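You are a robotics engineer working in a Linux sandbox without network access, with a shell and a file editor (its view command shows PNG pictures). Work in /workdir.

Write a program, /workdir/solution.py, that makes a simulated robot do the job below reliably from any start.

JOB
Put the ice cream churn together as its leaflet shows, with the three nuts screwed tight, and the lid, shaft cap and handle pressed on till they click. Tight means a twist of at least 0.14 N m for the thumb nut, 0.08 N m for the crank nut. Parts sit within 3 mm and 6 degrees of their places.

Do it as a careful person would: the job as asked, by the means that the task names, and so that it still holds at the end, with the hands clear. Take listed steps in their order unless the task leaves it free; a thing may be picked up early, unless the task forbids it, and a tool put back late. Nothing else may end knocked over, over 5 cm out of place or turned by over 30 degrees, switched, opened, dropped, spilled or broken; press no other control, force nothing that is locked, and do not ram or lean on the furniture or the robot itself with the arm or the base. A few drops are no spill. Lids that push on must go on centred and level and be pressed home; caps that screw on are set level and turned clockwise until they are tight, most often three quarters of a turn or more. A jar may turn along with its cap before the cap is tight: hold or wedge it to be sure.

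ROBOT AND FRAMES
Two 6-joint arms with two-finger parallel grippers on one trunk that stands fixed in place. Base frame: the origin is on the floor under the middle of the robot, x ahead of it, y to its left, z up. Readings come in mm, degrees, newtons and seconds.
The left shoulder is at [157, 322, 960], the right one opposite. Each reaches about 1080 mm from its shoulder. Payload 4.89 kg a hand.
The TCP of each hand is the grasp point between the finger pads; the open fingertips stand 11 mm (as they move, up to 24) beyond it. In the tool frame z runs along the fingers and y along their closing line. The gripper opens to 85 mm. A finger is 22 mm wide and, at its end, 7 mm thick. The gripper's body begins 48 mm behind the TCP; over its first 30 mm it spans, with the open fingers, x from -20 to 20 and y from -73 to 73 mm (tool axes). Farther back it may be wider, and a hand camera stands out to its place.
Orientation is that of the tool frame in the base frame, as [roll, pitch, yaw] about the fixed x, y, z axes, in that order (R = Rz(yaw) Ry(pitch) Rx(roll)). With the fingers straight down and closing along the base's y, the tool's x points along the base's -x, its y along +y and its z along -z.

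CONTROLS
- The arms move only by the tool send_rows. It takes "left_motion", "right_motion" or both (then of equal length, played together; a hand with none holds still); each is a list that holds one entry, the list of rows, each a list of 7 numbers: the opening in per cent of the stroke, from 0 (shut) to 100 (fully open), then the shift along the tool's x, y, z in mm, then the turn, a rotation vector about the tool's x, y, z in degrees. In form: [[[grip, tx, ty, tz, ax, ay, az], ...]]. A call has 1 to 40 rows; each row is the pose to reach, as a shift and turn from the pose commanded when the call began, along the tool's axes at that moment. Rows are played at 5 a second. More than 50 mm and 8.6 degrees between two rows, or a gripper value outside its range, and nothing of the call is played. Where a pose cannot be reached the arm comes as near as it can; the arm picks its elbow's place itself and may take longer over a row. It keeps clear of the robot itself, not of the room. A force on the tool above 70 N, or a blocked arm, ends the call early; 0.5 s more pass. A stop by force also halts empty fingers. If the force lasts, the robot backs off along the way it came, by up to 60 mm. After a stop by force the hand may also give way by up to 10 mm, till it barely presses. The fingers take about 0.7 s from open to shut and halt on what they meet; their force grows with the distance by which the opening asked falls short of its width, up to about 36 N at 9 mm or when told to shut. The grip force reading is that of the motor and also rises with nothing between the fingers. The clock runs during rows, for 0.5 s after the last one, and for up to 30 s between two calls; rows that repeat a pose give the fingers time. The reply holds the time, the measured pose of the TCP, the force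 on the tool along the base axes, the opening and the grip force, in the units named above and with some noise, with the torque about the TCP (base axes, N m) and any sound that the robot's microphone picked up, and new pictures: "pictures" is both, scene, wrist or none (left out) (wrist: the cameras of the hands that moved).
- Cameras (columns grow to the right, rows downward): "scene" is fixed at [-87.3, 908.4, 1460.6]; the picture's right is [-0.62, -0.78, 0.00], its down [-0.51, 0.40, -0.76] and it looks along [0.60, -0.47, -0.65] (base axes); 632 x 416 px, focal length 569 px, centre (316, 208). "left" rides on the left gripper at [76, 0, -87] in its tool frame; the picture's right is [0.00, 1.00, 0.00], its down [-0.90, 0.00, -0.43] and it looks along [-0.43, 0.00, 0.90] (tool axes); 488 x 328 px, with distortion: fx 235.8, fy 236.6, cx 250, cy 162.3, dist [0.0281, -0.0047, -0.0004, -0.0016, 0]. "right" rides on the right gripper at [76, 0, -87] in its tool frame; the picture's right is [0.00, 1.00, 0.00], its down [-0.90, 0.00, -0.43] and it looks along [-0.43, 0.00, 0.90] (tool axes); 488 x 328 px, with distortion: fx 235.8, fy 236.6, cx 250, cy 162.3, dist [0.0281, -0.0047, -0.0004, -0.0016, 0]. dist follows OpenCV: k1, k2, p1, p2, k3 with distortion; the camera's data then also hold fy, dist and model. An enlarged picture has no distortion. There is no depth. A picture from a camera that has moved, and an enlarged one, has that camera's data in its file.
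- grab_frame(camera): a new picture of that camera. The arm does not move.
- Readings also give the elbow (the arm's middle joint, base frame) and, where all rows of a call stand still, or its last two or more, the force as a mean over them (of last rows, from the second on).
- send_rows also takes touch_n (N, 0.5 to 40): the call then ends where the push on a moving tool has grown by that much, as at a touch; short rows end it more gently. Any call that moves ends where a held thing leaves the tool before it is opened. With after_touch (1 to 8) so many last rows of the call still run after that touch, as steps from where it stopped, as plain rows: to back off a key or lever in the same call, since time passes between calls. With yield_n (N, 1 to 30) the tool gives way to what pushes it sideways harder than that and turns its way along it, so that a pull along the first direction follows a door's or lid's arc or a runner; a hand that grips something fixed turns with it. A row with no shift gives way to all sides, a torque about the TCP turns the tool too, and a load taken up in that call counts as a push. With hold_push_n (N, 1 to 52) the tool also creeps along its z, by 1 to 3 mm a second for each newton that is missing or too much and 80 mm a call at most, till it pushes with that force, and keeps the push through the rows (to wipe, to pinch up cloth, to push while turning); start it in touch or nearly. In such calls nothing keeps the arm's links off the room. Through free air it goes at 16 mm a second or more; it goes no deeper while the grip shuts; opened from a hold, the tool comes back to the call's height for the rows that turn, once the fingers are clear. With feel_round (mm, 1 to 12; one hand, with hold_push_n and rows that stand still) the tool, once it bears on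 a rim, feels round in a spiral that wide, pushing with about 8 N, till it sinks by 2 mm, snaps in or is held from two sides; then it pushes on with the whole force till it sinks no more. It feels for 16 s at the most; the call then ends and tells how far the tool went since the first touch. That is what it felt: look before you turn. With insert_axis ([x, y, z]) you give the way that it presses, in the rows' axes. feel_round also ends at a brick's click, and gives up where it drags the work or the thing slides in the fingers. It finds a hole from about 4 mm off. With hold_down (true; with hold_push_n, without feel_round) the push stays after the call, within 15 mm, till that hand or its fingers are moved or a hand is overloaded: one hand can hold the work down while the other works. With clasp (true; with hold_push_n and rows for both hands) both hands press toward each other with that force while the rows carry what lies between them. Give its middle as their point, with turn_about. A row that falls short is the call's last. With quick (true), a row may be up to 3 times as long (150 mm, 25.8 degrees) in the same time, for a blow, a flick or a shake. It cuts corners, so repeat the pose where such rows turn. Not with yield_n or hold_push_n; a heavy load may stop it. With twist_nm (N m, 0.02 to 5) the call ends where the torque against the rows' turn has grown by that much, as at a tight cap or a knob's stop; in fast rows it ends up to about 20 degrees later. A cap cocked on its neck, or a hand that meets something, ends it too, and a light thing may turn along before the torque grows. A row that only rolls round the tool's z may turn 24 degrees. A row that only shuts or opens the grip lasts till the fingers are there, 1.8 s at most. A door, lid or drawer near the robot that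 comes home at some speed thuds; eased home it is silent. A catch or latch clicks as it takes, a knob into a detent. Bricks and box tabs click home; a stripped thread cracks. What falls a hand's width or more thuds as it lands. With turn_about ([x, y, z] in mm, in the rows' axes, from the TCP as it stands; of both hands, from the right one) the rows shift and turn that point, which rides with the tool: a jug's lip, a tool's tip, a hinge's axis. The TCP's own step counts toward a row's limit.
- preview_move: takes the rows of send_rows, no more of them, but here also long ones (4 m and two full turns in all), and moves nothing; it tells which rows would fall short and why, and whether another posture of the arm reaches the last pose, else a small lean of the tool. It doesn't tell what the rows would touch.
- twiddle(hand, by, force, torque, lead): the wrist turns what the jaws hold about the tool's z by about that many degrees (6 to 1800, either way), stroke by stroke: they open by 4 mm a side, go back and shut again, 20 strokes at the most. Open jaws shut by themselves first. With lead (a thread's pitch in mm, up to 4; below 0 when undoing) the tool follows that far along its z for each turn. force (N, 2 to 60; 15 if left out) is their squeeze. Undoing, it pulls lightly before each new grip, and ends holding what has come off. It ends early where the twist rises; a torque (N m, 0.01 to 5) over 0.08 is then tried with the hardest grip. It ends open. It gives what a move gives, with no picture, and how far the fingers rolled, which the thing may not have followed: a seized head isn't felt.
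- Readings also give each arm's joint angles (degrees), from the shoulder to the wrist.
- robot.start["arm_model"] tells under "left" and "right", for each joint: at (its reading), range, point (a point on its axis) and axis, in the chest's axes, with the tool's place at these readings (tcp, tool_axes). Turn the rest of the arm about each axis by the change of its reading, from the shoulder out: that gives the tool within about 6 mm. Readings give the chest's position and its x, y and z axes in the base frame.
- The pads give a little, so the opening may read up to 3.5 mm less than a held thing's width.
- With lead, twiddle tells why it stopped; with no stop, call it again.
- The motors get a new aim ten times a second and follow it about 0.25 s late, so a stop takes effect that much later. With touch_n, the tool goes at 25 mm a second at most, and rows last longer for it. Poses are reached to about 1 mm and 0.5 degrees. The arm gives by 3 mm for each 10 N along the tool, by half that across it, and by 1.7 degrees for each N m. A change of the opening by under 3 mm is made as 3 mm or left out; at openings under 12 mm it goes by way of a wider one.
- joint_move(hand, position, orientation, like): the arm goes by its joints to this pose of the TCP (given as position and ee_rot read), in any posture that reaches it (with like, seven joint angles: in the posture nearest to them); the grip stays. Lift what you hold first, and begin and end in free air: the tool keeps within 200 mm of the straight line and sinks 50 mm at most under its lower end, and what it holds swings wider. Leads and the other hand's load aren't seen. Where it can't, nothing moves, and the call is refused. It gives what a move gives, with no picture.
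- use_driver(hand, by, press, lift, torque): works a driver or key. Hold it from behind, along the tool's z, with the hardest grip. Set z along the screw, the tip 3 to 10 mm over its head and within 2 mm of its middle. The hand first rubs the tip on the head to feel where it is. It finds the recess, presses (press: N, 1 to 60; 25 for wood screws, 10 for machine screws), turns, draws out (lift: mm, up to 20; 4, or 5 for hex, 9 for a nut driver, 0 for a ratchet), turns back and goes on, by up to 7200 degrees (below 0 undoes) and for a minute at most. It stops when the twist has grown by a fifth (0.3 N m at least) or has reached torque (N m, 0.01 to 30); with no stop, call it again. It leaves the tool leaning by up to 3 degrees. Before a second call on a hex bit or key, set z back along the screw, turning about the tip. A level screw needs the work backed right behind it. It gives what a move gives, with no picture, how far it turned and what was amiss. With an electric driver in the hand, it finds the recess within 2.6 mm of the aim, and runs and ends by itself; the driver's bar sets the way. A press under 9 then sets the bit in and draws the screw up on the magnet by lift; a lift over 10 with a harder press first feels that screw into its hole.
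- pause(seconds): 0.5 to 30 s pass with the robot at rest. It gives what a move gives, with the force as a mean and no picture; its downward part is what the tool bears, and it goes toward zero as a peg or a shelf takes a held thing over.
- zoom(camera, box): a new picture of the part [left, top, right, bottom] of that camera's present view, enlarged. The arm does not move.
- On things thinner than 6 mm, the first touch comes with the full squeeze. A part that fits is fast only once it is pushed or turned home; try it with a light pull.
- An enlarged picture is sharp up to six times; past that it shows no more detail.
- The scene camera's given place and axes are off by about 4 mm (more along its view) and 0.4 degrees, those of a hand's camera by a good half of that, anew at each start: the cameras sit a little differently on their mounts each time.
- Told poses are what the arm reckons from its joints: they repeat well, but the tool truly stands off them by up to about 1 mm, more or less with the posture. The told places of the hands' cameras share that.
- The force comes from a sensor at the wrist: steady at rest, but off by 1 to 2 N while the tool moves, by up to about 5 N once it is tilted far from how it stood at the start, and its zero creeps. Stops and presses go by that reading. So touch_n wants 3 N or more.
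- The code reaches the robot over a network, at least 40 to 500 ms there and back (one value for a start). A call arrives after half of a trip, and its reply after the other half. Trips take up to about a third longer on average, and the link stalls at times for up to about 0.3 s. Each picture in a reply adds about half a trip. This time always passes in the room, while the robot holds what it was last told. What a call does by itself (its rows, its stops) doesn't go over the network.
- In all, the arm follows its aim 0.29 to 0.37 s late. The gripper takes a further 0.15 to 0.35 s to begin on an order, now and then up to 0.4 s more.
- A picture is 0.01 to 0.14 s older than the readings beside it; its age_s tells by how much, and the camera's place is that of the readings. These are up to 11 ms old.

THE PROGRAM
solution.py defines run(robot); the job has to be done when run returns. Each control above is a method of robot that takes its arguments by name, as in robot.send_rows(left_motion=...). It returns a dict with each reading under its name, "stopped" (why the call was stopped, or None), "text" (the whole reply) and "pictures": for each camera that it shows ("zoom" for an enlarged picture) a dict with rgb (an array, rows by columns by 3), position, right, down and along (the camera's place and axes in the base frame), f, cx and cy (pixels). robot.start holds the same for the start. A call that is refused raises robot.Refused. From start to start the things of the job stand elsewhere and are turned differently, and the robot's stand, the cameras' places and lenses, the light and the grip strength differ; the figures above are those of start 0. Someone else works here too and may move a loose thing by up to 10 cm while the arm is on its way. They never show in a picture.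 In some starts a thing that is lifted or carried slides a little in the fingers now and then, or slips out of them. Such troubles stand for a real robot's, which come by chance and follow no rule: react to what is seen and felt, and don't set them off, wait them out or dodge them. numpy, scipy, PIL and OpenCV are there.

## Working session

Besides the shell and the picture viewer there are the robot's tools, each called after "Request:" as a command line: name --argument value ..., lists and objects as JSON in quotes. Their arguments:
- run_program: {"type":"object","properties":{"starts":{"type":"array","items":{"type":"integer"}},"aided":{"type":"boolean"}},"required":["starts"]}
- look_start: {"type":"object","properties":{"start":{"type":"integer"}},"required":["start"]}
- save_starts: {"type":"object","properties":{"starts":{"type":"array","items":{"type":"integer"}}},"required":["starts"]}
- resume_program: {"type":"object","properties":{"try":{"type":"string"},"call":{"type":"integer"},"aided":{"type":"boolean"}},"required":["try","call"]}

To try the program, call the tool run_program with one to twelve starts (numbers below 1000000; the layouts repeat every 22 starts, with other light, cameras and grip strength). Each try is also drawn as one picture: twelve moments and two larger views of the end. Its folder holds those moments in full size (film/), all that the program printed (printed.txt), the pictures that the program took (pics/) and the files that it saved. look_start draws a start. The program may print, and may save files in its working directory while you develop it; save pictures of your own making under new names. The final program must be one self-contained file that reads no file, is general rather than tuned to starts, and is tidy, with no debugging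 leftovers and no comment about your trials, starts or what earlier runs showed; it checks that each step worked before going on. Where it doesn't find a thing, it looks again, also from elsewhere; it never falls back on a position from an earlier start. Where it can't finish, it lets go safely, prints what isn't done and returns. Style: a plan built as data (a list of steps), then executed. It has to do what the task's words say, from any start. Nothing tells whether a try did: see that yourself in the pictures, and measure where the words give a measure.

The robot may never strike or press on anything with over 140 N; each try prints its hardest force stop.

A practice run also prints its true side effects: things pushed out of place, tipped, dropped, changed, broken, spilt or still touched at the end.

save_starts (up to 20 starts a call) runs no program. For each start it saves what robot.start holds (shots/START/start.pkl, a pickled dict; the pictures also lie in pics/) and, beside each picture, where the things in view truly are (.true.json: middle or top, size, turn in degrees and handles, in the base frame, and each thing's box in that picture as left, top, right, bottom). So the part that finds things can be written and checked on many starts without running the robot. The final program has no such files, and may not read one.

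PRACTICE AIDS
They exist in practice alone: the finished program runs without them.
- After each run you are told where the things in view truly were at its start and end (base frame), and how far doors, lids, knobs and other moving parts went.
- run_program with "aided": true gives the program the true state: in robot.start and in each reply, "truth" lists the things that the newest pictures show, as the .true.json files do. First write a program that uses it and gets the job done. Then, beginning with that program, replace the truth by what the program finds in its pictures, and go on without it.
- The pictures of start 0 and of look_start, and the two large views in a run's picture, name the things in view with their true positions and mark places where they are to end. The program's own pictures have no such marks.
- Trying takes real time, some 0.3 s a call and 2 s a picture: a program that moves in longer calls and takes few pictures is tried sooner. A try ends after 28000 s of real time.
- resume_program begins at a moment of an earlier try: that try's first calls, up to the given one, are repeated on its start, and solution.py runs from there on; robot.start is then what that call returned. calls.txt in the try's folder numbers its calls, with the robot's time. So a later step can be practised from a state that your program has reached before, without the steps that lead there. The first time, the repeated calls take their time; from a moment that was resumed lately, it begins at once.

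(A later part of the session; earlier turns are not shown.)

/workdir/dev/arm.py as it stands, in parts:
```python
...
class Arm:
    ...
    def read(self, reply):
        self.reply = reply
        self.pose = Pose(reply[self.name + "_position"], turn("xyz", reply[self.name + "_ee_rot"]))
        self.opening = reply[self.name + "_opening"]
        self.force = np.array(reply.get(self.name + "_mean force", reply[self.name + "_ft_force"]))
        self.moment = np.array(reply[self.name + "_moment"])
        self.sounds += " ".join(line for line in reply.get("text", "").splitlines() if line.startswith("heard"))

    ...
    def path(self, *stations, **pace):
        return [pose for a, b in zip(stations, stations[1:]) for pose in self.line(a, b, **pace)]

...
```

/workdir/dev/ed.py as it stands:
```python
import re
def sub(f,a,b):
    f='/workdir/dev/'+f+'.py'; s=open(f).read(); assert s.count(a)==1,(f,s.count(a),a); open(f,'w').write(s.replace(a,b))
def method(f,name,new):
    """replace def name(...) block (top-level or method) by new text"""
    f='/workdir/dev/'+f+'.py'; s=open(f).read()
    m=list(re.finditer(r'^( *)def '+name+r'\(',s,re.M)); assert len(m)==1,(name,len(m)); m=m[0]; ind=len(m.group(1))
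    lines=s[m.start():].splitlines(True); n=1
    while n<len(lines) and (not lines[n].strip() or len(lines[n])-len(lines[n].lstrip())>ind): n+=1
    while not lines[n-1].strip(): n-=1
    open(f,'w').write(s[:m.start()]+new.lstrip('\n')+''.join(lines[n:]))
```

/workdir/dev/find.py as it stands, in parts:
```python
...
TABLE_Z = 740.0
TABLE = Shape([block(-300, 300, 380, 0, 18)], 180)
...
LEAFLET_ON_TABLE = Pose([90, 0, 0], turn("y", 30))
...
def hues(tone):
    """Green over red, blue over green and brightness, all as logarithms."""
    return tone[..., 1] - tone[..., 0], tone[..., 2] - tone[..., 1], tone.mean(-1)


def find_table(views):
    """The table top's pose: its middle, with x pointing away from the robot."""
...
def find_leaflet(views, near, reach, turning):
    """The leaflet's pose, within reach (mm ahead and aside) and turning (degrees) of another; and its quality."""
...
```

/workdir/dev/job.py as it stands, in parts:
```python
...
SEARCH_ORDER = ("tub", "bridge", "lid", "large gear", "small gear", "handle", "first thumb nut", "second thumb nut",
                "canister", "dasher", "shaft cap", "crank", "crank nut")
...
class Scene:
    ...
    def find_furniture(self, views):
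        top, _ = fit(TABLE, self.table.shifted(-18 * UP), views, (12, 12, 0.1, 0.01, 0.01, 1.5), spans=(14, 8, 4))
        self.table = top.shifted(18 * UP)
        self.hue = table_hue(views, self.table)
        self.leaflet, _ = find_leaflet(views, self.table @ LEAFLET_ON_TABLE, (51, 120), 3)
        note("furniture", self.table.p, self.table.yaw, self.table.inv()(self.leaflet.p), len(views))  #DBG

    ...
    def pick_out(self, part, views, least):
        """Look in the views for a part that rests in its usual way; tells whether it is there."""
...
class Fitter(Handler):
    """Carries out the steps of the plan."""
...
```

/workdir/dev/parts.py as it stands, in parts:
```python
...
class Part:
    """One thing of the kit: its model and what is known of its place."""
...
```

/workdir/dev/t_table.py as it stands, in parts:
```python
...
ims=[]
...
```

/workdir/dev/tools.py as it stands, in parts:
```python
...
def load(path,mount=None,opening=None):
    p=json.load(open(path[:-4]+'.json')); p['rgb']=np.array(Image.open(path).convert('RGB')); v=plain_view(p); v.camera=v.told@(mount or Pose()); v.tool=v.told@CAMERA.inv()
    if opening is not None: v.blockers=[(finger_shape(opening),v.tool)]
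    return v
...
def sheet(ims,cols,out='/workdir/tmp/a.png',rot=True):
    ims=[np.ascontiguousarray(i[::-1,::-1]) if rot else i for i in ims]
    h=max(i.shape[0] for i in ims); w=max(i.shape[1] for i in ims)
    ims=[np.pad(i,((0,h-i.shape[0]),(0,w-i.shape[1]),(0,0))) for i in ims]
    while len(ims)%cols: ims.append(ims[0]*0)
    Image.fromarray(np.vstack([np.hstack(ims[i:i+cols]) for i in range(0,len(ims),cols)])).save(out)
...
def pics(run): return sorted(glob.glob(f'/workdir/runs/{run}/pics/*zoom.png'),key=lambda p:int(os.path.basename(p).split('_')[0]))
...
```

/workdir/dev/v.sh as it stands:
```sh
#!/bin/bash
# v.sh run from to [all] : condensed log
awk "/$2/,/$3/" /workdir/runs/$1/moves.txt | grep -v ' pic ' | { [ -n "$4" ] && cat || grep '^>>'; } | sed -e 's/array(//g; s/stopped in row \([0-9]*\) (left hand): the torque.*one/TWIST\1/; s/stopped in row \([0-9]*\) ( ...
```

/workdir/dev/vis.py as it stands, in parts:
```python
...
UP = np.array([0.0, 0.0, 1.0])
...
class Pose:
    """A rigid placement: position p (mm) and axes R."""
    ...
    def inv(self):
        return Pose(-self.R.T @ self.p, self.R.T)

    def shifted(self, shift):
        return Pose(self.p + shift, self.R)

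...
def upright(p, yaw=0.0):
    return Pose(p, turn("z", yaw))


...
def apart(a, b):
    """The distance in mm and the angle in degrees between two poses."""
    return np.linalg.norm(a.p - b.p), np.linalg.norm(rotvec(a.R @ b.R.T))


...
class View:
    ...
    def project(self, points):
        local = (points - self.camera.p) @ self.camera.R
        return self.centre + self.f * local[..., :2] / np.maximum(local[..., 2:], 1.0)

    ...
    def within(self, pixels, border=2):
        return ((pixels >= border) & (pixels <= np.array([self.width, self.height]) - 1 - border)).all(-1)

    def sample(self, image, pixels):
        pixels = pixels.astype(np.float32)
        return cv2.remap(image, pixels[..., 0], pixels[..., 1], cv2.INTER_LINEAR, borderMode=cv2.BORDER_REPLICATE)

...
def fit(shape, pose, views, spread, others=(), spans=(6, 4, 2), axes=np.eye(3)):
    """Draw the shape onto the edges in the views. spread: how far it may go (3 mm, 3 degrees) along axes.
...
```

```bash
cd /workdir; W=150 dev/v.sh 030_start123 '=====' 'XXXX' | grep -v '^review\|^colour' | cut -c1-150 | head -90; cat dev/tools.py | cut -c1-250
```

```text
===== park the right arm call 1 real 0 cpu 1
===== find the parts call 2 real 3 cpu 1
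furniture [783.35 -95.75 739.97] 44.98 [69.91 48.46 0. ] 12
pick_out tub 0.79 [680.31 45.87 737.53] 142.99 0.00 
pick_out bridge 0.88 [629.23 172.53 737.13] -134.88 0.00 
pick_out lid 0.00 None None None 
pick_out large gear 0.22 [ 779.13 -140.2 739.74] 40.46 0.00 
pick_out small gear 0.85 [617.07 -71.16 739.5 ] 165.98 0.00 
pick_out handle 0.85 [ 601.78 -139.82 748.4 ] -163.50 81.30 
pick_out first thumb nut 0.91 [520.24 81.38 738.92] 
pick_out second thumb nut 0.91 [609.84 217.93 739.89] -0.00 0.00 
pick_out canister 0.33 [ 799.12 -100.77 739.84] 
pick_out dasher 0.32 [ 684.22 -178.4 739. ] 46.58 0.00 
pick_out shaft cap 0.48 [786.1 -21.73 739.4 ] -0.00 0.00 
pick_out crank 0.53 [ 739.48 -128.46 740.01] -136.71 0.00 
pick_out crank nut 0.73 [518.11 -46.84 739.86] -0.00 0.00 
pick_out lid 0.47 [1057.44 -168.15 739.86] -0.00 0.00 
pick_out large gear 0.10 [ 777.47 -132.82 740.22] 28.97 0.00 
pick_out canister 0.20 [ 845.68 -137.59 739.64] -0.00 0.00 
pick_out dasher 0.02 [ 753.33 -191.27 740.59] -0.27 0.00 
calibrate 5 [-0.54 2.76 -7.37] [-0.03 -0.1 0.07] [683.43 47.44 739.97] 144.24 0.12 0.79
furniture [781.41 -94.94 739.82] 44.89 [78.56 69.49 0. ] 24
pick_out lid 0.50 [1065.96 -168.42 739.75] 
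pick_out second thumb nut 0.91 [613.45 223.31 739.88] -0.00 0.00 
pick_out shaft cap 0.45 [791.91 -20.08 740.07] -0.00 0.00 
pick_out crank 0.37 [797.46 -81.26 737.29] 43.24 0.00 
===== mount the canister call 42 real 647 cpu 83
leaflet 0.25 0.25 [ 6.85 28.02 3.96] 4.91
pick_out second thumb nut 0.55 [893.3 -99.01 739.75] -0.00 0.00 
pick_out shaft cap 0.46 [791.89 -19.98 739.9 ] 
pick_out crank 0.54 [ 741.78 -130.47 738.92] -137.24 0.00 
scrutinise canister 0.10 2 [ 822.33 -385.83 775.35] 87.46 
rival 0.23 [-0.66 -0.75 -0.01] 0.22 [0.64 0.77 0.01] -0.01
rival 0.23 [-0.66 -0.75 -0.01] 0.21 [-0.79 0.61 0.01] -0.02
rival 0.23 [-0.66 -0.75 -0.01] 0.21 [0.65 0.76 0.04] 0.02
scrutinise canister 0.23 3 [ 771.24 -177.9 775.66] 87.61 
rival 0.19 [-0.57 -0.76 -0.32] 0.16 [ 0.62 -0.79 0.01] -0.02
scrutinise canister 0.19 3 [786.39 4.42 892.08] 108.89 
rival 0.18 [-0.53 -0.65 -0.55] 0.16 [ 0.79 -0.53 0.3 ] -0.05
scrutinise canister 0.18 3 [744.12 -69.86 881.35] 123.16 
rival 0.18 [ 0.76 -0.58 0.29] 0.16 [ 0.81 0.02 -0.58] -0.00
rival 0.18 [ 0.76 -0.58 0.29] 0.16 [-0.91 0.3 -0.27] -0.02
rival 0.18 [ 0.76 -0.58 0.29] 0.15 [-0.46 -0.65 0.61] -0.05
scrutinise canister 0.18 3 [721.21 -31.82 928.6 ] 73.17 
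leaflet 0.22 0.22 [23.02 5.84 13.28] 12.53
pick_out lid 0.53 [1092.66 -187.5 739.89] 
pick_out shaft cap 0.46 [791.94 -20.42 740.53] -0.00 0.00 
pick_out crank 0.36 [ 720.07 -209.01 740.45] -43.12 0.00 
rival 0.34 [-0.68 -0.73 0. ] 0.31 [0.68 0.74 0.01] -0.03
rival 0.34 [-0.68 -0.73 0. ] 0.27 [0.74 0.67 0.01] -0.01
scrutinise canister 0.34 3 [853.89 -93.24 772.95] 89.96 
scrutinise canister 0.29 2 [ 899.92 -331.37 781.54] 83.75 
leaflet 0.17 0.19 [-21.14 16.08 -12.21] -11.74
pick_out shaft cap 0.45 [792.46 -19.93 739.73] -0.00 0.00 
pick_out crank 0.35 [ 793.78 -304.42 739.88] 126.98 0.00 
rival 0.27 [ 0.6 0.8 -0. ] 0.27 [-0.4 -0.92 -0. ] 0.00
rival 0.27 [-0.4 -0.92 -0. ] 0.26 [0.4 0.92 0.01] -0.05
scrutinise canister 0.27 3 [885.05 -94.08 779.09] 90.12 
rival 0.23 [ 0.76 -0.65 -0.04] 0.22 [-0.08 -0.31 0.95] -0.06
rival 0.23 [ 0.76 -0.65 -0.04] 0.22 [-0.97 -0.25 -0.05] 0.02
rival 0.23 [-0.97 -0.25 -0.05] 0.21 [ 0.84 -0.55 -0.01] -0.04
rival 0.23 [-0.97 -0.25 -0.05] 0.20 [-0.84 0.54 0.03] -0.04
rival 0.23 [-0.97 -0.25 -0.05] 0.19 [-0.76 0.65 -0.01] -0.04
scrutinise canister 0.23 3 [678.83 54.57 775.99] 92.99 
rival 0.19 [-0.59 -0.74 -0.31] 0.17 [ 0.9 0.32 -0.28] -0.02
rival 0.19 [-0.59 -0.74 -0.31] 0.16 [ 0.38 -0.92 -0. ] -0.04
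scrutinise canister 0.19 3 [786.79 5.31 895.1 ] 108.33 
rival 0.17 [-0.5 -0.65 -0.58] 0.16 [ 0.77 -0.56 0.3 ] -0.03
scrutinise canister 0.17 3 [746.59 -70.88 885.49] 125.55 
rival 0.19 [ 0.76 0.28 -0.58] 0.16 [-0.48 -0.64 0.6 ] -0.05
scrutinise canister 0.19 3 [705.32 4.69 898.41] 125.71 
import json,glob,sys,pickle,time,os,base64
from PIL import Image
os.makedirs('/workdir/tmp/cwd',exist_ok=True); os.chdir('/workdir/tmp/cwd'); open('moves.txt','w')
for _f in ('vis','parts','find','arm','dbg','job'): exec(compile(open(f'/workdir/dev/{_f}.py').read(),_f,'exec'))
def note(*a): print('>>',*map(_f_,a))
_f_=lambda v: f'{v:.2f}' if isinstance(v,(float,np.floating)) else str(v)
def load(path,mount=None,opening=None):
    p=json.load(open(path[:-4]+'.json')); p['rgb']=np.array(Image.open(path).convert('RGB')); v=plain_view(p); v.camera=v.told@(mount or Pose()); v.tool=v.told@CAMERA.inv()
    if opening is not None: v.blockers=[(finger_shape(opening),v.tool)]
    return v
def draw(view,items,k=1,others=()):
    im=cv2.resize(view.rgb,None,fx=k,fy=k,interpolation=cv2.INTER_CUBIC)
    for shape,pose in items:
        _,px,_=view.outline(shape,pose,5,others)
        for u,v in px: cv2.circle(im,(int((u+.5)*k),int((v+.5)*k)),1 if k>1 else 0,(255,0,255),-1)
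    return im
def sheet(ims,cols,out='/workdir/tmp/a.png',rot=True):
    ims=[np.ascontiguousarray(i[::-1,::-1]) if rot else i for i in ims]
    h=max(i.shape[0] for i in ims); w=max(i.shape[1] for i in ims)
    ims=[np.pad(i,((0,h-i.shape[0]),(0,w-i.shape[1]),(0,0))) for i in ims]
    while len(ims)%cols: ims.append(ims[0]*0)
    Image.fromarray(np.vstack([np.hstack(ims[i:i+cols]) for i in range(0,len(ims),cols)])).save(out)
NAME={'churn tub':'tub','churn canister':'canister','churn dasher':'dasher','gear bridge':'bridge','churn crank':'crank','canister lid':'lid','crank handle':'handle'}
def truth_pose(t):
    n=NAME.get(t['name'],t['name']); p=np.array(t['centre'][:2]+[740.]); a=t['yaw']
    if n=='dasher': a-=90; p-=7.2*heading(a)
    if n=='crank': p-=31*heading(a)
    if n=='small gear': a+=90
    if n=='handle': return n,Pose(np.array(t['centre'])+[0,0,.4],turn('z',a-102)@turn('y',82))@Pose([0,0,-18.5])
    return n,upright(p,a)
class Dummy: start=None
def state(path):
    global RESUME
    RESUME=base64.b64encode(open('/workdir/runs/'+path,'rb').read()); return resumed(Dummy())
def pics(run): return sorted(glob.glob(f'/workdir/runs/{run}/pics/*zoom.png'),key=lambda p:int(os.path.basename(p).split('_')[0]))
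def unkeep(path):
    d=pickle.load(open(path if path[0]=='/' else '/workdir/runs/'+path,'rb')); vs=[]
    for q in d['views']:
        cam=_dec(q['cam']); v=View(dict(rgb=cv2.imdecode(q['jpg'],1),f=q['f'],cx=q['centre'][0]+.5,cy=q['centre'][1]+.5,position=cam.p,right=cam.R[:,0],down=cam.R[:,1],along=cam.R[:,2]))
        v.tool=_dec(q['tool']); v.blockers=[(finger_shape(q['opening']),v.tool)]; vs.append(v)
    s=Fitter.__new__(Fitter); s.parts={k:Part(k) for k in d['parts']}; s.tub=s.parts['tub']; s.held=None
    for k,(p,m,a) in d['parts'].items(): s.parts[k].pose,s.parts[k].mounted,s.parts[k].astray=_dec(p),m,a
    s.hue,s.table,s.leaflet=d['hue'],_dec(d['table']),_dec(d['leaflet'])
    return s,vs,d
def layout(n):
    seen={}; out={}
    for c in('scene','left','right'):
        for t in json.load(open(f'/workdir/shots/{n%22}/pics/000_{c}.true.json'))['things']: seen[t['name'],tuple(t['centre'])]=t
    for t in seen.values():
        name,pose=truth_pose(t)
        if name=='thumb nut': name='second thumb nut' if 'first thumb nut' in out else 'first thumb nut'
        if name in SEARCH_ORDER: out[name]=pose
    return out
```

View /workdir/runs/030_start123/film.png

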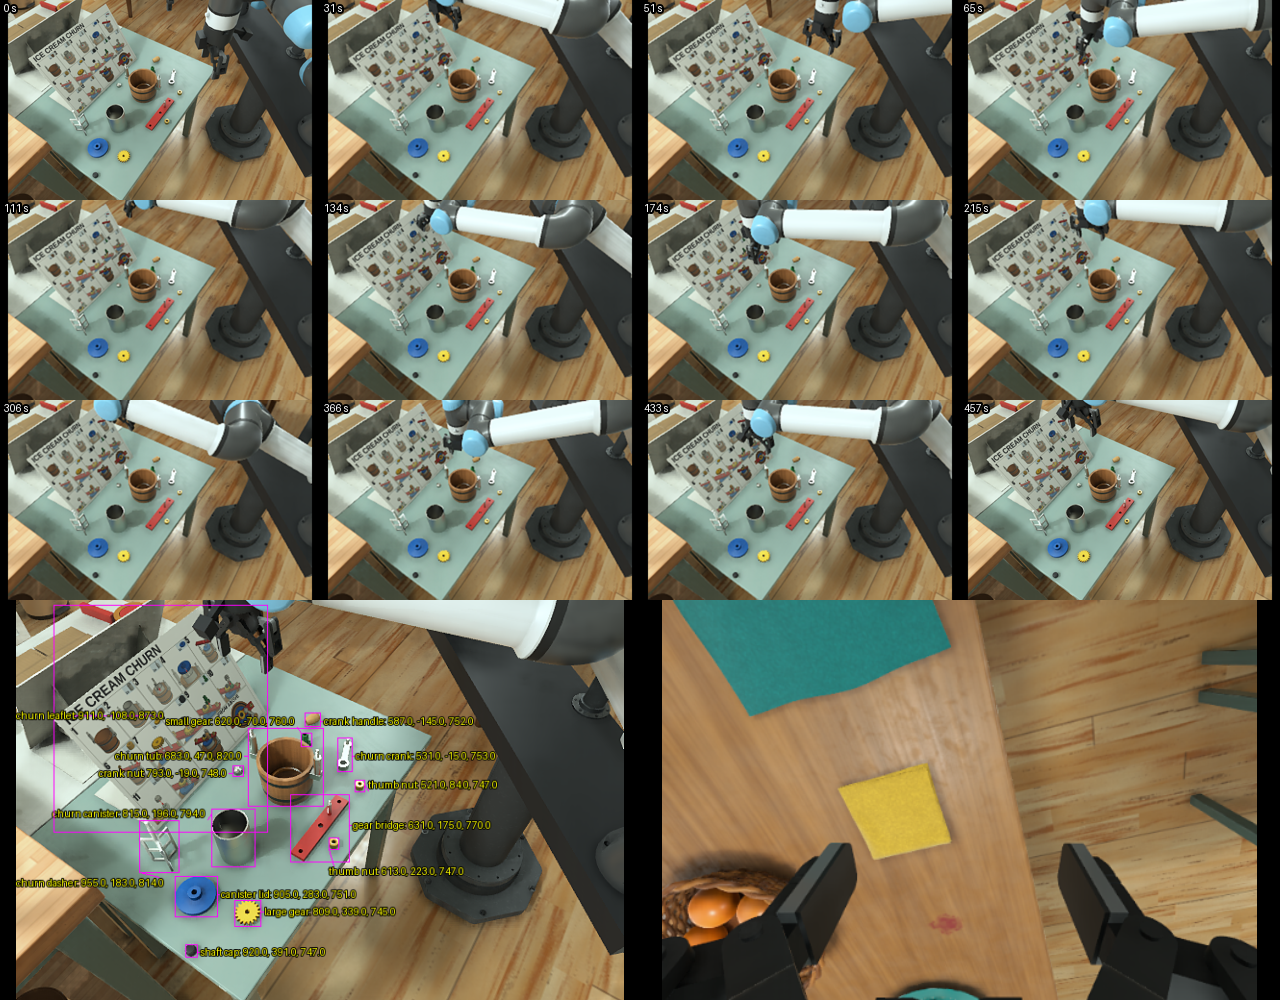

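Request:
save_starts --starts '[500,501,502,503,504,505,506,507,508,509,510,511,512,513,514,515,516,517,518,519]'

```text
shots/500: start.pkl, pics/000_scene.true.json, pics/000_right.true.json, pics/000_left.true.json
shots/501: start.pkl, pics/000_scene.true.json, pics/000_right.true.json, pics/000_left.true.json
shots/502: start.pkl, pics/000_scene.true.json, pics/000_right.true.json, pics/000_left.true.json
shots/503: start.pkl, pics/000_scene.true.json, pics/000_right.true.json, pics/000_left.true.json
shots/504: start.pkl, pics/000_scene.true.json, pics/000_right.true.json, pics/000_left.true.json
shots/505: start.pkl, pics/000_scene.true.json, pics/000_right.true.json, pics/000_left.true.json
shots/506: start.pkl, pics/000_scene.true.json, pics/000_right.true.json, pics/000_left.true.json
shots/507: start.pkl, pics/000_scene.true.json, pics/000_right.true.json, pics/000_left.true.json
shots/508: start.pkl, pics/000_scene.true.json, pics/000_right.true.json, pics/000_left.true.json
shots/509: start.pkl, pics/000_scene.true.json, pics/000_right.true.json, pics/000_left.true.json
shots/510: start.pkl, pics/000_scene.true.json, pics/000_right.true.json, pics/000_left.true.json
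shots/511: start.pkl, pics/000_scene.true.json, pics/000_right.true.json, pics/000_left.true.json
shots/512: start.pkl, pics/000_scene.true.json, pics/000_right.true.json, pics/000_left.true.json
shots/513: start.pkl, pics/000_scene.true.json, pics/000_right.true.json, pics/000_left.true.json
shots/514: start.pkl, pics/000_scene.true.json, pics/000_right.true.json, pics/000_left.true.json
shots/515: start.pkl, pics/000_scene.true.json, pics/000_right.true.json, pics/000_left.true.json
shots/516: start.pkl, pics/000_scene.true.json, pics/000_right.true.json, pics/000_left.true.json
shots/517: start.pkl, pics/000_scene.true.json, pics/000_right.true.json, pics/000_left.true.json
shots/518: start.pkl, pics/000_scene.true.json, pics/000_right.true.json, pics/000_left.true.json
shots/519: start.pkl, pics/000_scene.true.json, pics/000_right.true.json, pics/000_left.true.json
```

```bash
cd /workdir; ls shots | wc -l; ls runs/030_start123/pics | head -8; cat dev/t_table.py; cat > tmp/v1.py <<'EOF'
exec(open('/workdir/dev/tools.py').read())
V=[load(f'/workdir/runs/030_start123/pics/000_{c}.png') for c in('scene','left','right')]
step=8.0
x, y = np.meshgrid(np.arange(-200, 1700, step), np.arange(-1200, 1500, step), indexing="ij")
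grid = np.stack([x, y, np.full_like(x, TABLE_Z)], -1); ims=[]
for view in V:
    pixels = view.project(grid); green, blue, light = hues(view.sample(view.tone, pixels))
    top = (green > 0.03) & (green - blue > 0.07) & (green < 0.42) & (blue < 0.09) & (light > 4.4)
    wood = (green < -0.17) & (blue < -0.2) & (light > 4.0)
    w=view.within(pixels)
    ims.append(view.sample(view.rgb,pixels)*w[...,None].astype(np.uint8)); ims.append((np.stack([wood,top,0*top],-1)*w[...,None]*255).astype(np.uint8))
sheet(ims[::2]+ims[1::2],3); t=find_table(V); print(t.p,t.yaw)
EOF
python3 tmp/v1.py
```

```text
60
000_left.json
000_left.png
000_right.json
000_right.png
000_scene.json
000_scene.png
004_zoom.json
004_zoom.png
exec(open('/workdir/dev/tools.py').read()); exec(open('/workdir/dev/find.py').read())
import pickle,time
ims=[]
for s in range(40):
    d=pickle.load(open(f'shots/{s}/start.pkl','rb'))
    V=[plain_view(d['pictures'][c]) for c in ('scene','left','right')]
    t=time.time(); T=find_table(V)
    P,q=fit(TABLE,T.shifted([0,0,-18]),V[1:],[20,20,1,.01,.01,3],spans=(10,6,3))
    print(s,s%22,T.p.round(),T.yaw.__round__(1),'|',P.p.round(),round(P.yaw,1),round(q,2),round(time.time()-t,2))
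[781.37 -90.54 740.  ] 43.5
```

View /workdir/tmp/a.png

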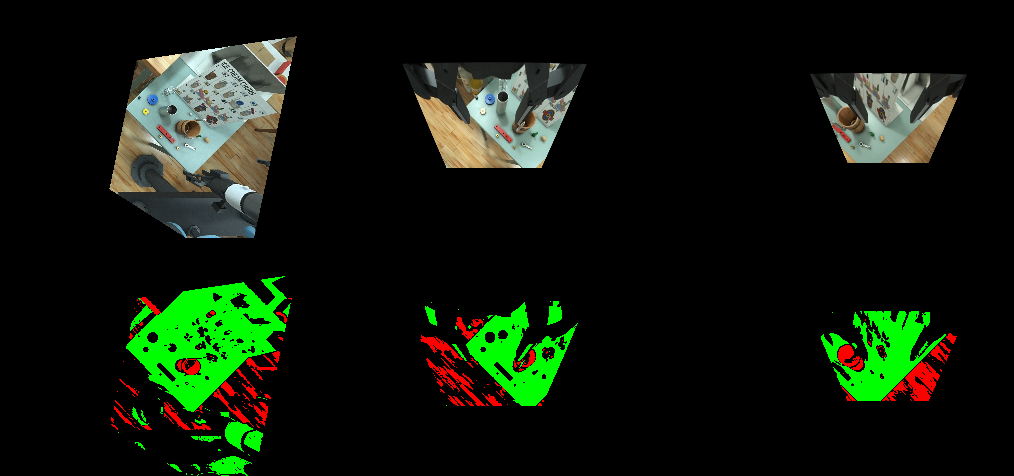

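Request:
save_starts --starts '[520,521,522,523,524,525,526,527,528,529,530,531,532,533,534,535,536,537,538,539]'

```text
shots/520: start.pkl, pics/000_scene.true.json, pics/000_right.true.json, pics/000_left.true.json
shots/521: start.pkl, pics/000_scene.true.json, pics/000_right.true.json, pics/000_left.true.json
shots/522: start.pkl, pics/000_scene.true.json, pics/000_right.true.json, pics/000_left.true.json
shots/523: start.pkl, pics/000_scene.true.json, pics/000_right.true.json, pics/000_left.true.json
shots/524: start.pkl, pics/000_scene.true.json, pics/000_right.true.json, pics/000_left.true.json
shots/525: start.pkl, pics/000_scene.true.json, pics/000_right.true.json, pics/000_left.true.json
shots/526: start.pkl, pics/000_scene.true.json, pics/000_right.true.json, pics/000_left.true.json
shots/527: start.pkl, pics/000_scene.true.json, pics/000_right.true.json, pics/000_left.true.json
shots/528: start.pkl, pics/000_scene.true.json, pics/000_right.true.json, pics/000_left.true.json
shots/529: start.pkl, pics/000_scene.true.json, pics/000_right.true.json, pics/000_left.true.json
shots/530: start.pkl, pics/000_scene.true.json, pics/000_right.true.json, pics/000_left.true.json
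shots/531: start.pkl, pics/000_scene.true.json, pics/000_right.true.json, pics/000_left.true.json
shots/532: start.pkl, pics/000_scene.true.json, pics/000_right.true.json, pics/000_left.true.json
shots/533: start.pkl, pics/000_scene.true.json, pics/000_right.true.json, pics/000_left.true.json
shots/534: start.pkl, pics/000_scene.true.json, pics/000_right.true.json, pics/000_left.true.json
shots/535: start.pkl, pics/000_scene.true.json, pics/000_right.true.json, pics/000_left.true.json
shots/536: start.pkl, pics/000_scene.true.json, pics/000_right.true.json, pics/000_left.true.json
shots/537: start.pkl, pics/000_scene.true.json, pics/000_right.true.json, pics/000_left.true.json
shots/538: start.pkl, pics/000_scene.true.json, pics/000_right.true.json, pics/000_left.true.json
shots/539: start.pkl, pics/000_scene.true.json, pics/000_right.true.json, pics/000_left.true.json
```

Request:
save_starts --starts '[540,541,542,543,544,545,546,547,548,549,550,551,552,553,554,555,556,557,558,559]'

```text
shots/540: start.pkl, pics/000_scene.true.json, pics/000_right.true.json, pics/000_left.true.json
shots/541: start.pkl, pics/000_scene.true.json, pics/000_right.true.json, pics/000_left.true.json
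shots/542: start.pkl, pics/000_scene.true.json, pics/000_right.true.json, pics/000_left.true.json
shots/543: start.pkl, pics/000_scene.true.json, pics/000_right.true.json, pics/000_left.true.json
shots/544: start.pkl, pics/000_scene.true.json, pics/000_right.true.json, pics/000_left.true.json
shots/545: start.pkl, pics/000_scene.true.json, pics/000_right.true.json, pics/000_left.true.json
shots/546: start.pkl, pics/000_scene.true.json, pics/000_right.true.json, pics/000_left.true.json
shots/547: start.pkl, pics/000_scene.true.json, pics/000_right.true.json, pics/000_left.true.json
shots/548: start.pkl, pics/000_scene.true.json, pics/000_right.true.json, pics/000_left.true.json
shots/549: start.pkl, pics/000_scene.true.json, pics/000_right.true.json, pics/000_left.true.json
shots/550: start.pkl, pics/000_scene.true.json, pics/000_right.true.json, pics/000_left.true.json
shots/551: start.pkl, pics/000_scene.true.json, pics/000_right.true.json, pics/000_left.true.json
shots/552: start.pkl, pics/000_scene.true.json, pics/000_right.true.json, pics/000_left.true.json
shots/553: start.pkl, pics/000_scene.true.json, pics/000_right.true.json, pics/000_left.true.json
shots/554: start.pkl, pics/000_scene.true.json, pics/000_right.true.json, pics/000_left.true.json
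shots/555: start.pkl, pics/000_scene.true.json, pics/000_right.true.json, pics/000_left.true.json
shots/556: start.pkl, pics/000_scene.true.json, pics/000_right.true.json, pics/000_left.true.json
shots/557: start.pkl, pics/000_scene.true.json, pics/000_right.true.json, pics/000_left.true.json
shots/558: start.pkl, pics/000_scene.true.json, pics/000_right.true.json, pics/000_left.true.json
shots/559: start.pkl, pics/000_scene.true.json, pics/000_right.true.json, pics/000_left.true.json
```

Request:
save_starts --starts '[560,561,562,563,564,565,566,567,568,569,570,571,572,573,574,575,576,577,578,579]'

```text
shots/560: start.pkl, pics/000_scene.true.json, pics/000_right.true.json, pics/000_left.true.json
shots/561: start.pkl, pics/000_scene.true.json, pics/000_right.true.json, pics/000_left.true.json
shots/562: start.pkl, pics/000_scene.true.json, pics/000_right.true.json, pics/000_left.true.json
shots/563: start.pkl, pics/000_scene.true.json, pics/000_right.true.json, pics/000_left.true.json
shots/564: start.pkl, pics/000_scene.true.json, pics/000_right.true.json, pics/000_left.true.json
shots/565: start.pkl, pics/000_scene.true.json, pics/000_right.true.json, pics/000_left.true.json
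shots/566: start.pkl, pics/000_scene.true.json, pics/000_right.true.json, pics/000_left.true.json
shots/567: start.pkl, pics/000_scene.true.json, pics/000_right.true.json, pics/000_left.true.json
shots/568: start.pkl, pics/000_scene.true.json, pics/000_right.true.json, pics/000_left.true.json
shots/569: start.pkl, pics/000_scene.true.json, pics/000_right.true.json, pics/000_left.true.json
shots/570: start.pkl, pics/000_scene.true.json, pics/000_right.true.json, pics/000_left.true.json
shots/571: start.pkl, pics/000_scene.true.json, pics/000_right.true.json, pics/000_left.true.json
shots/572: start.pkl, pics/000_scene.true.json, pics/000_right.true.json, pics/000_left.true.json
shots/573: start.pkl, pics/000_scene.true.json, pics/000_right.true.json, pics/000_left.true.json
shots/574: start.pkl, pics/000_scene.true.json, pics/000_right.true.json, pics/000_left.true.json
shots/575: start.pkl, pics/000_scene.true.json, pics/000_right.true.json, pics/000_left.true.json
shots/576: start.pkl, pics/000_scene.true.json, pics/000_right.true.json, pics/000_left.true.json
shots/577: start.pkl, pics/000_scene.true.json, pics/000_right.true.json, pics/000_left.true.json
shots/578: start.pkl, pics/000_scene.true.json, pics/000_right.true.json, pics/000_left.true.json
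shots/579: start.pkl, pics/000_scene.true.json, pics/000_right.true.json, pics/000_left.true.json
```

```bash
cd /workdir; cat > dev/t_table.py <<'EOF'
exec(open('/workdir/dev/tools.py').read())
LEAF=pickle.load(open('/workdir/tmp/leaf.pkl','rb'))
def cases():
    out={int(os.path.basename(d)):d for d in glob.glob('/workdir/shots/*')}
    for d in sorted(glob.glob('/workdir/runs/*_start*')):
        if os.path.exists(d+'/pics/000_scene.png') and os.path.exists(d+'/pics/000_right.png'): out.setdefault(int(d.split('start')[1]),d)
    for n,d in sorted(out.items()): yield n,[load(f'{d}/pics/000_{c}.png') for c in('scene','left','right')],Pose(*LEAF[n%22][:2]),Pose(*LEAF[n%22][2:])
if sys.argv[0].endswith('t_table.py'):
    E=[]; t=time.time()
    for n,V,T,Lf in cases():
        f=find_table(V); f=f[0] if isinstance(f,list) else f; d,a=apart(f,T); E.append((d,a))
        if d>25 or a>3: print(n,n%22,f.p.round(),round(f.yaw,1),'true',T.p.round(),round(T.yaw,1))
    E=np.array(E); print(len(E),np.percentile(E,[50,90,97],axis=0).round(1).tolist(),(time.time()-t)/len(E))
EOF
python3 dev/t_table.py; python3 -c "
exec(open('/workdir/dev/tools.py').read())
L=pickle.load(open('/workdir/tmp/leaf.pkl','rb'))
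print([(*Pose(*l[:2]).p[:2].round().astype(int).tolist(),round(Pose(*l[:2]).yaw),*Pose(*l[:2]).inv()(l[2])[:2].round().astype(int).tolist()) for l in (L[i] for i in range(22))])"
```

```text
123 13 [781. -91. 740.] 43.5 true [781.  14. 740.] -45.6
574 2 [ 760. -110.  740.] 37.5 true [677. -88. 740.] -45.2
160 [[6.0, 0.2], [10.8, 0.7], [14.0, 1.5]] 0.1262740209698677
[(642, 415, 0, 44, -26), (676, -89, -45, 90, 0), (677, -88, -45, 68, -27), (746, -12, -45, 79, -31), (739, -12, -45, 72, -20), (782, 16, -45, 94, 45), (638, 516, 0, 84, 22), (711, -50, -45, 89, 1), (632, 463, -1, 76, -49), (774, 22, -45, 77, -15), (711, 18, -45, 92, -7), (780, 22, -45, 101, -4), (742, 53, -44, 107, 3), (781, 14, -46, 73, 4), (632, 414, 0, 85, -74), (855, 28, -45, 86, 4), (628, 461, 0, 81, 10), (689, 610, 0, 86, 2), (740, -17, -45, 64, 1), (711, -52, -45, 81, -16), (746, -18, -45, 102, 21), (709, 23, -45, 86, -8)]
```

```bash
cd /workdir; cat > tmp/e11.py <<'EOF'
exec(open('/workdir/dev/ed.py').read())
method('find','find_table','''
def table_votes(view, grid):
    """For points at the table's height: above 0 where the view shows the table's pale green, below 0 where it does not.

    A colour cast may make white things pass for it, so it is told by the greener half of all that is roughly so."""
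    pixels = view.project(grid)
    green, blue, light = hues(view.sample(view.tone, pixels))
    seen = view.within(pixels) & (light > 4.0)
    rough = seen & (green > 0.03) & (green - blue > 0.07) & (green < 0.42) & (blue < 0.09) & (light > 4.4)
    if rough.sum() < 100:
        return np.zeros(seen.shape)
    sample = rough & (green >= np.median(green[rough]))
    gap = np.hypot(green - np.median(green[sample]), blue - np.median(blue[sample]))
    return seen * np.interp(gap, (0.05, 0.1, 0.25, 0.4), (1, 0, 0, -0.7))


def find_table(views):
    """The table top's pose: its middle, with x pointing away from the robot."""
    step = 8.0
    x, y = np.meshgrid(np.arange(-200, 1700, step), np.arange(-1200, 1500, step), indexing="ij")
    votes = sum(table_votes(view, np.stack([x, y, np.full_like(x, TABLE_Z)], -1)) for view in views)
    best = (-np.inf, None)
    middle = ((votes.shape[1] - 1) / 2, (votes.shape[0] - 1) / 2)
    for yaw in np.arange(-90, 90, 1.5):
        spin = cv2.getRotationMatrix2D(middle, -yaw, 1.0)
        sums = cv2.boxFilter(cv2.warpAffine(votes, spin, votes.shape[::-1]), -1, (95, 75))
        if sums.max() > best[0]:
            row, column = np.unravel_index(sums.argmax(), sums.shape)
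            column, row = cv2.invertAffineTransform(spin) @ [column, row, 1]
            best = (sums.max(), upright([x[0, 0] + row * step, y[0, 0] + column * step, TABLE_Z], yaw))
    return best[1]
''')
EOF
python3 tmp/e11.py; python3 dev/t_table.py
cat > tmp/v2.py <<'EOF'
import sys; exec(open('/workdir/dev/t_table.py').read())
step=8.0
x, y = np.meshgrid(np.arange(-200, 1700, step), np.arange(-1200, 1500, step), indexing="ij"); grid = np.stack([x, y, np.full_like(x, TABLE_Z)], -1)
R=[];ims=[]
for n,V,T,Lf in cases():
    votes=sum(table_votes(v,grid) for v in V); middle=((votes.shape[1]-1)/2,(votes.shape[0]-1)/2); sc={}
    for yaw in np.arange(-90,90,1.5): sc[yaw]=cv2.boxFilter(cv2.warpAffine(votes,cv2.getRotationMatrix2D(middle,-yaw,1.),votes.shape[::-1]),-1,(95,75)).max()
    good=max(v for k,v in sc.items() if abs(k-T.yaw)<4); bad=max(v for k,v in sc.items() if abs(k-T.yaw)>20); R.append((round(bad/good,3),n,votes))
R.sort(key=lambda r:-r[0]); print([r[:2] for r in R[:8]],np.median([r[0] for r in R]))
sheet([(np.clip(np.stack([-r[2],r[2]/2,0*r[2]],-1),0,1)*255).astype(np.uint8)[40:200,60:290] for r in R[:8]],4)
EOF
python3 tmp/v2.py
```

```text
22 0 [  643. -1189.   740.] 40.5 true [642. 415. 740.] 0.1
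526 20 [ 817. 1218.  740.] 58.5 true [746. -18. 740.] -45.2
566 16 [   0. 1316.  740.] -10.5 true [628. 461. 740.] 0.0
160 [[5.7, 0.2], [11.0, 1.2], [12.8, 1.7]] 0.13545719534158707
[(np.float64(1.106), 526), (np.float64(1.03), 566), (np.float64(1.012), 22), (np.float64(0.924), 502), (np.float64(0.906), 524), (np.float64(0.901), 106), (np.float64(0.897), 18), (np.float64(0.897), 568)] 0.842
```

View /workdir/tmp/a.png

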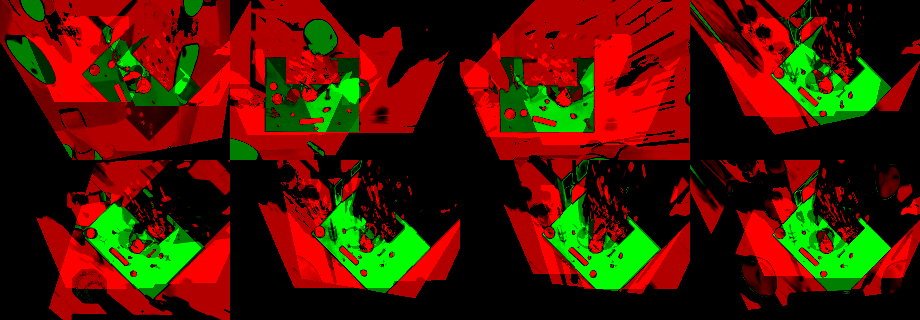

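```bash
cd /workdir; cat > tmp/e11.py <<'EOF'
exec(open('/workdir/dev/ed.py').read())
method('find','table_votes','''
def table_votes(view, grid, guess=None):
    """For points at the table's height: above 0 where the view shows its pale green, below 0 where it shows wood.

    A colour cast may make white things pass for green; given a guess at the table, its own tint is learnt from there."""
    pixels = view.project(grid)
    green, blue, light = hues(view.sample(view.tone, pixels))
    top = (green > 0.03) & (green - blue > 0.07) & (green < 0.42) & (blue < 0.09) & (light > 4.4) & view.within(pixels)
    wood = (green < -0.17) & (blue < -0.2) & (light > 4.0) & view.within(pixels)
    sample = guess and top & (np.abs(guess.inv()(grid)[..., :2]) < (300, 380)).all(-1)
    if guess and sample.sum() > 100:
        sample &= green >= np.median(green[sample])
        gap = np.hypot(green - np.median(green[sample]), blue - np.median(blue[sample]))
        top = top * np.interp(gap, (0.05, 0.1), (1, 0))
    return top - 0.7 * wood
''')
method('find','find_table','''
def find_table(views):
    """The table top's pose: its middle, with x pointing away from the robot."""
    step, table = 8.0, None
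    x, y = np.meshgrid(np.arange(-200, 1700, step), np.arange(-1200, 1500, step), indexing="ij")
    grid, middle = np.stack([x, y, np.full_like(x, TABLE_Z)], -1), ((x.shape[1] - 1) / 2, (x.shape[0] - 1) / 2)
    for _ in range(2):
        votes, most = sum(table_votes(view, grid, table) for view in views), -np.inf
        for yaw in np.arange(-90, 90, 1.5):
            spin = cv2.getRotationMatrix2D(middle, -yaw, 1.0)
            sums = cv2.boxFilter(cv2.warpAffine(votes, spin, x.shape[::-1]), -1, (95, 75))
            if sums.max() > most:
                row, column = np.unravel_index(sums.argmax(), sums.shape)
                column, row = cv2.invertAffineTransform(spin) @ [column, row, 1]
                most, table = sums.max(), upright([x[0, 0] + row * step, y[0, 0] + column * step, TABLE_Z], yaw)
    return table
''')
EOF
python3 tmp/e11.py; python3 dev/t_table.py; sed -i 's/table_votes(v,grid) for/table_votes(v,grid,find_table(V)) for/' tmp/v2.py; python3 tmp/v2.py
```

```text
160 [[5.1, 0.2], [10.8, 0.6], [12.5, 1.5]] 0.24220454543828965
[(np.float64(0.92), 524), (np.float64(0.917), 502), (np.float64(0.91), 568), (np.float64(0.909), 116), (np.float64(0.904), 546), (np.float64(0.899), 576), (np.float64(0.897), 128), (np.float64(0.897), 533)] 0.854
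```

View /workdir/tmp/a.png

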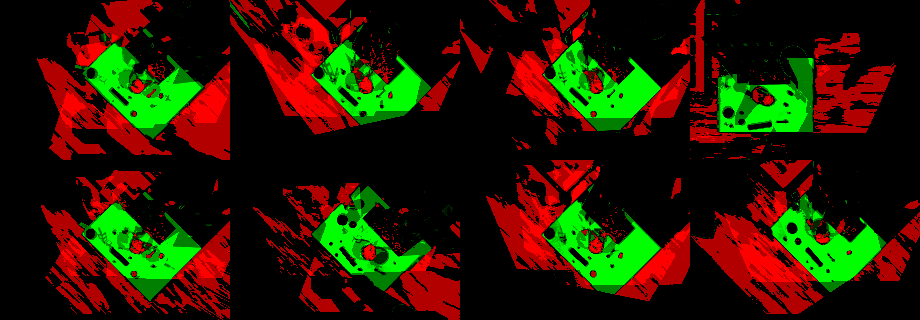

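```bash
cd /workdir; cat > dev/t_survey.py <<'EOF'
exec(open('/workdir/dev/tools.py').read()); import resource
LEAF=pickle.load(open('/workdir/tmp/leaf.pkl','rb'))
def note(*a): pass
def rss(): return resource.getrusage(resource.RUSAGE_SELF).ru_maxrss//1024
print('start',rss())
for run in sys.argv[2:]:
    run=os.path.basename(run); n=int(run.split('start')[1]); V=[load(p,opening=85) for p in pics(run)[:12]]
    if len(V)<12: continue
    s=Fitter.__new__(Fitter); s.parts={k:Part(k) for k in SEARCH_ORDER}; s.tub=s.parts['tub']; s.held=None
    s.table=find_table([load(f'/workdir/runs/{run}/pics/000_{c}.png') for c in('scene','left','right')]); t=time.process_time()
    if sys.argv[1]=='mem':
        s.find_furniture(V); print('furniture',rss(),time.process_time()-t)
        print([p.name for p in s.parts.values() if not s.pick_out(p,V,.45)],rss(),time.process_time()-t,[sum(isinstance(k,int) for k in v.maps) for v in V])
    else:
        again=find_table(V); top,q=fit(TABLE,s.table.shifted(-18*UP),V,(12,12,.1,.01,.01,1.5),spans=(14,8,4))
        print(n,'table q %.2f'%q,'leaf %.2f'%find_leaflet(V,top.shifted(18*UP)@LEAFLET_ON_TABLE,(51,120),3)[1],'again',np.round(apart(again,Pose(*LEAF[n%22][:2]))),end=' | ',flush=True)
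EOF
python3 dev/t_survey.py mem 030_start120; python3 dev/t_survey.py q runs/030_start12[0378] runs/030_start13* runs/029* runs/025*
```

```text
start 89
furniture 184 2.8191739890000003
[] 418 15.456791075000002 [2, 2, 3, 3, 4, 4, 4, 3, 4, 3, 3, 4]
start 90
120 table q 0.80 leaf 0.68 again [3. 0.] | 123 table q 0.69 leaf 0.65 again [110.  91.] | 127 table q 0.67 leaf 0.66 again [7. 0.] | 128 table q 0.73 leaf 0.68 again [8. 0.] | 130 table q 0.71 leaf 0.69 again [3. 0.] | 131 table q 0.66 leaf 0.70 again [8. 0.] | 112 table q 0.64 leaf 0.77 again [3. 0.] | 113 table q 0.72 leaf 0.84 again [10.  0.] | 114 table q 0.72 leaf 0.77 again [10.  0.] | 115 table q 0.71 leaf 0.64 again [2. 0.] | 116 table q 0.69 leaf 0.71 again [4. 0.] | 117 table q 0.71 leaf 0.79 again [6. 0.] | 118 table q 0.82 leaf 0.58 again [8. 1.] | 119 table q 0.77 leaf 0.59 again [6. 0.] | 104 table q 0.64 leaf 0.57 again [16.  0.] | 105 table q 0.67 leaf 0.64 again [14.  0.] | 106 table q 0.91 leaf 0.78 again [9. 0.] | 107 table q 0.81 leaf 0.73 again [8. 0.] | 108 table q 0.88 leaf 0.73 again [5. 0.] | 109 table q 0.62 leaf 0.76 again [7. 0.] | 110 table q 0.49 leaf 0.79 again [2. 0.] | 111 table q 0.86 leaf 0.78 again [8. 0.] | 
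```

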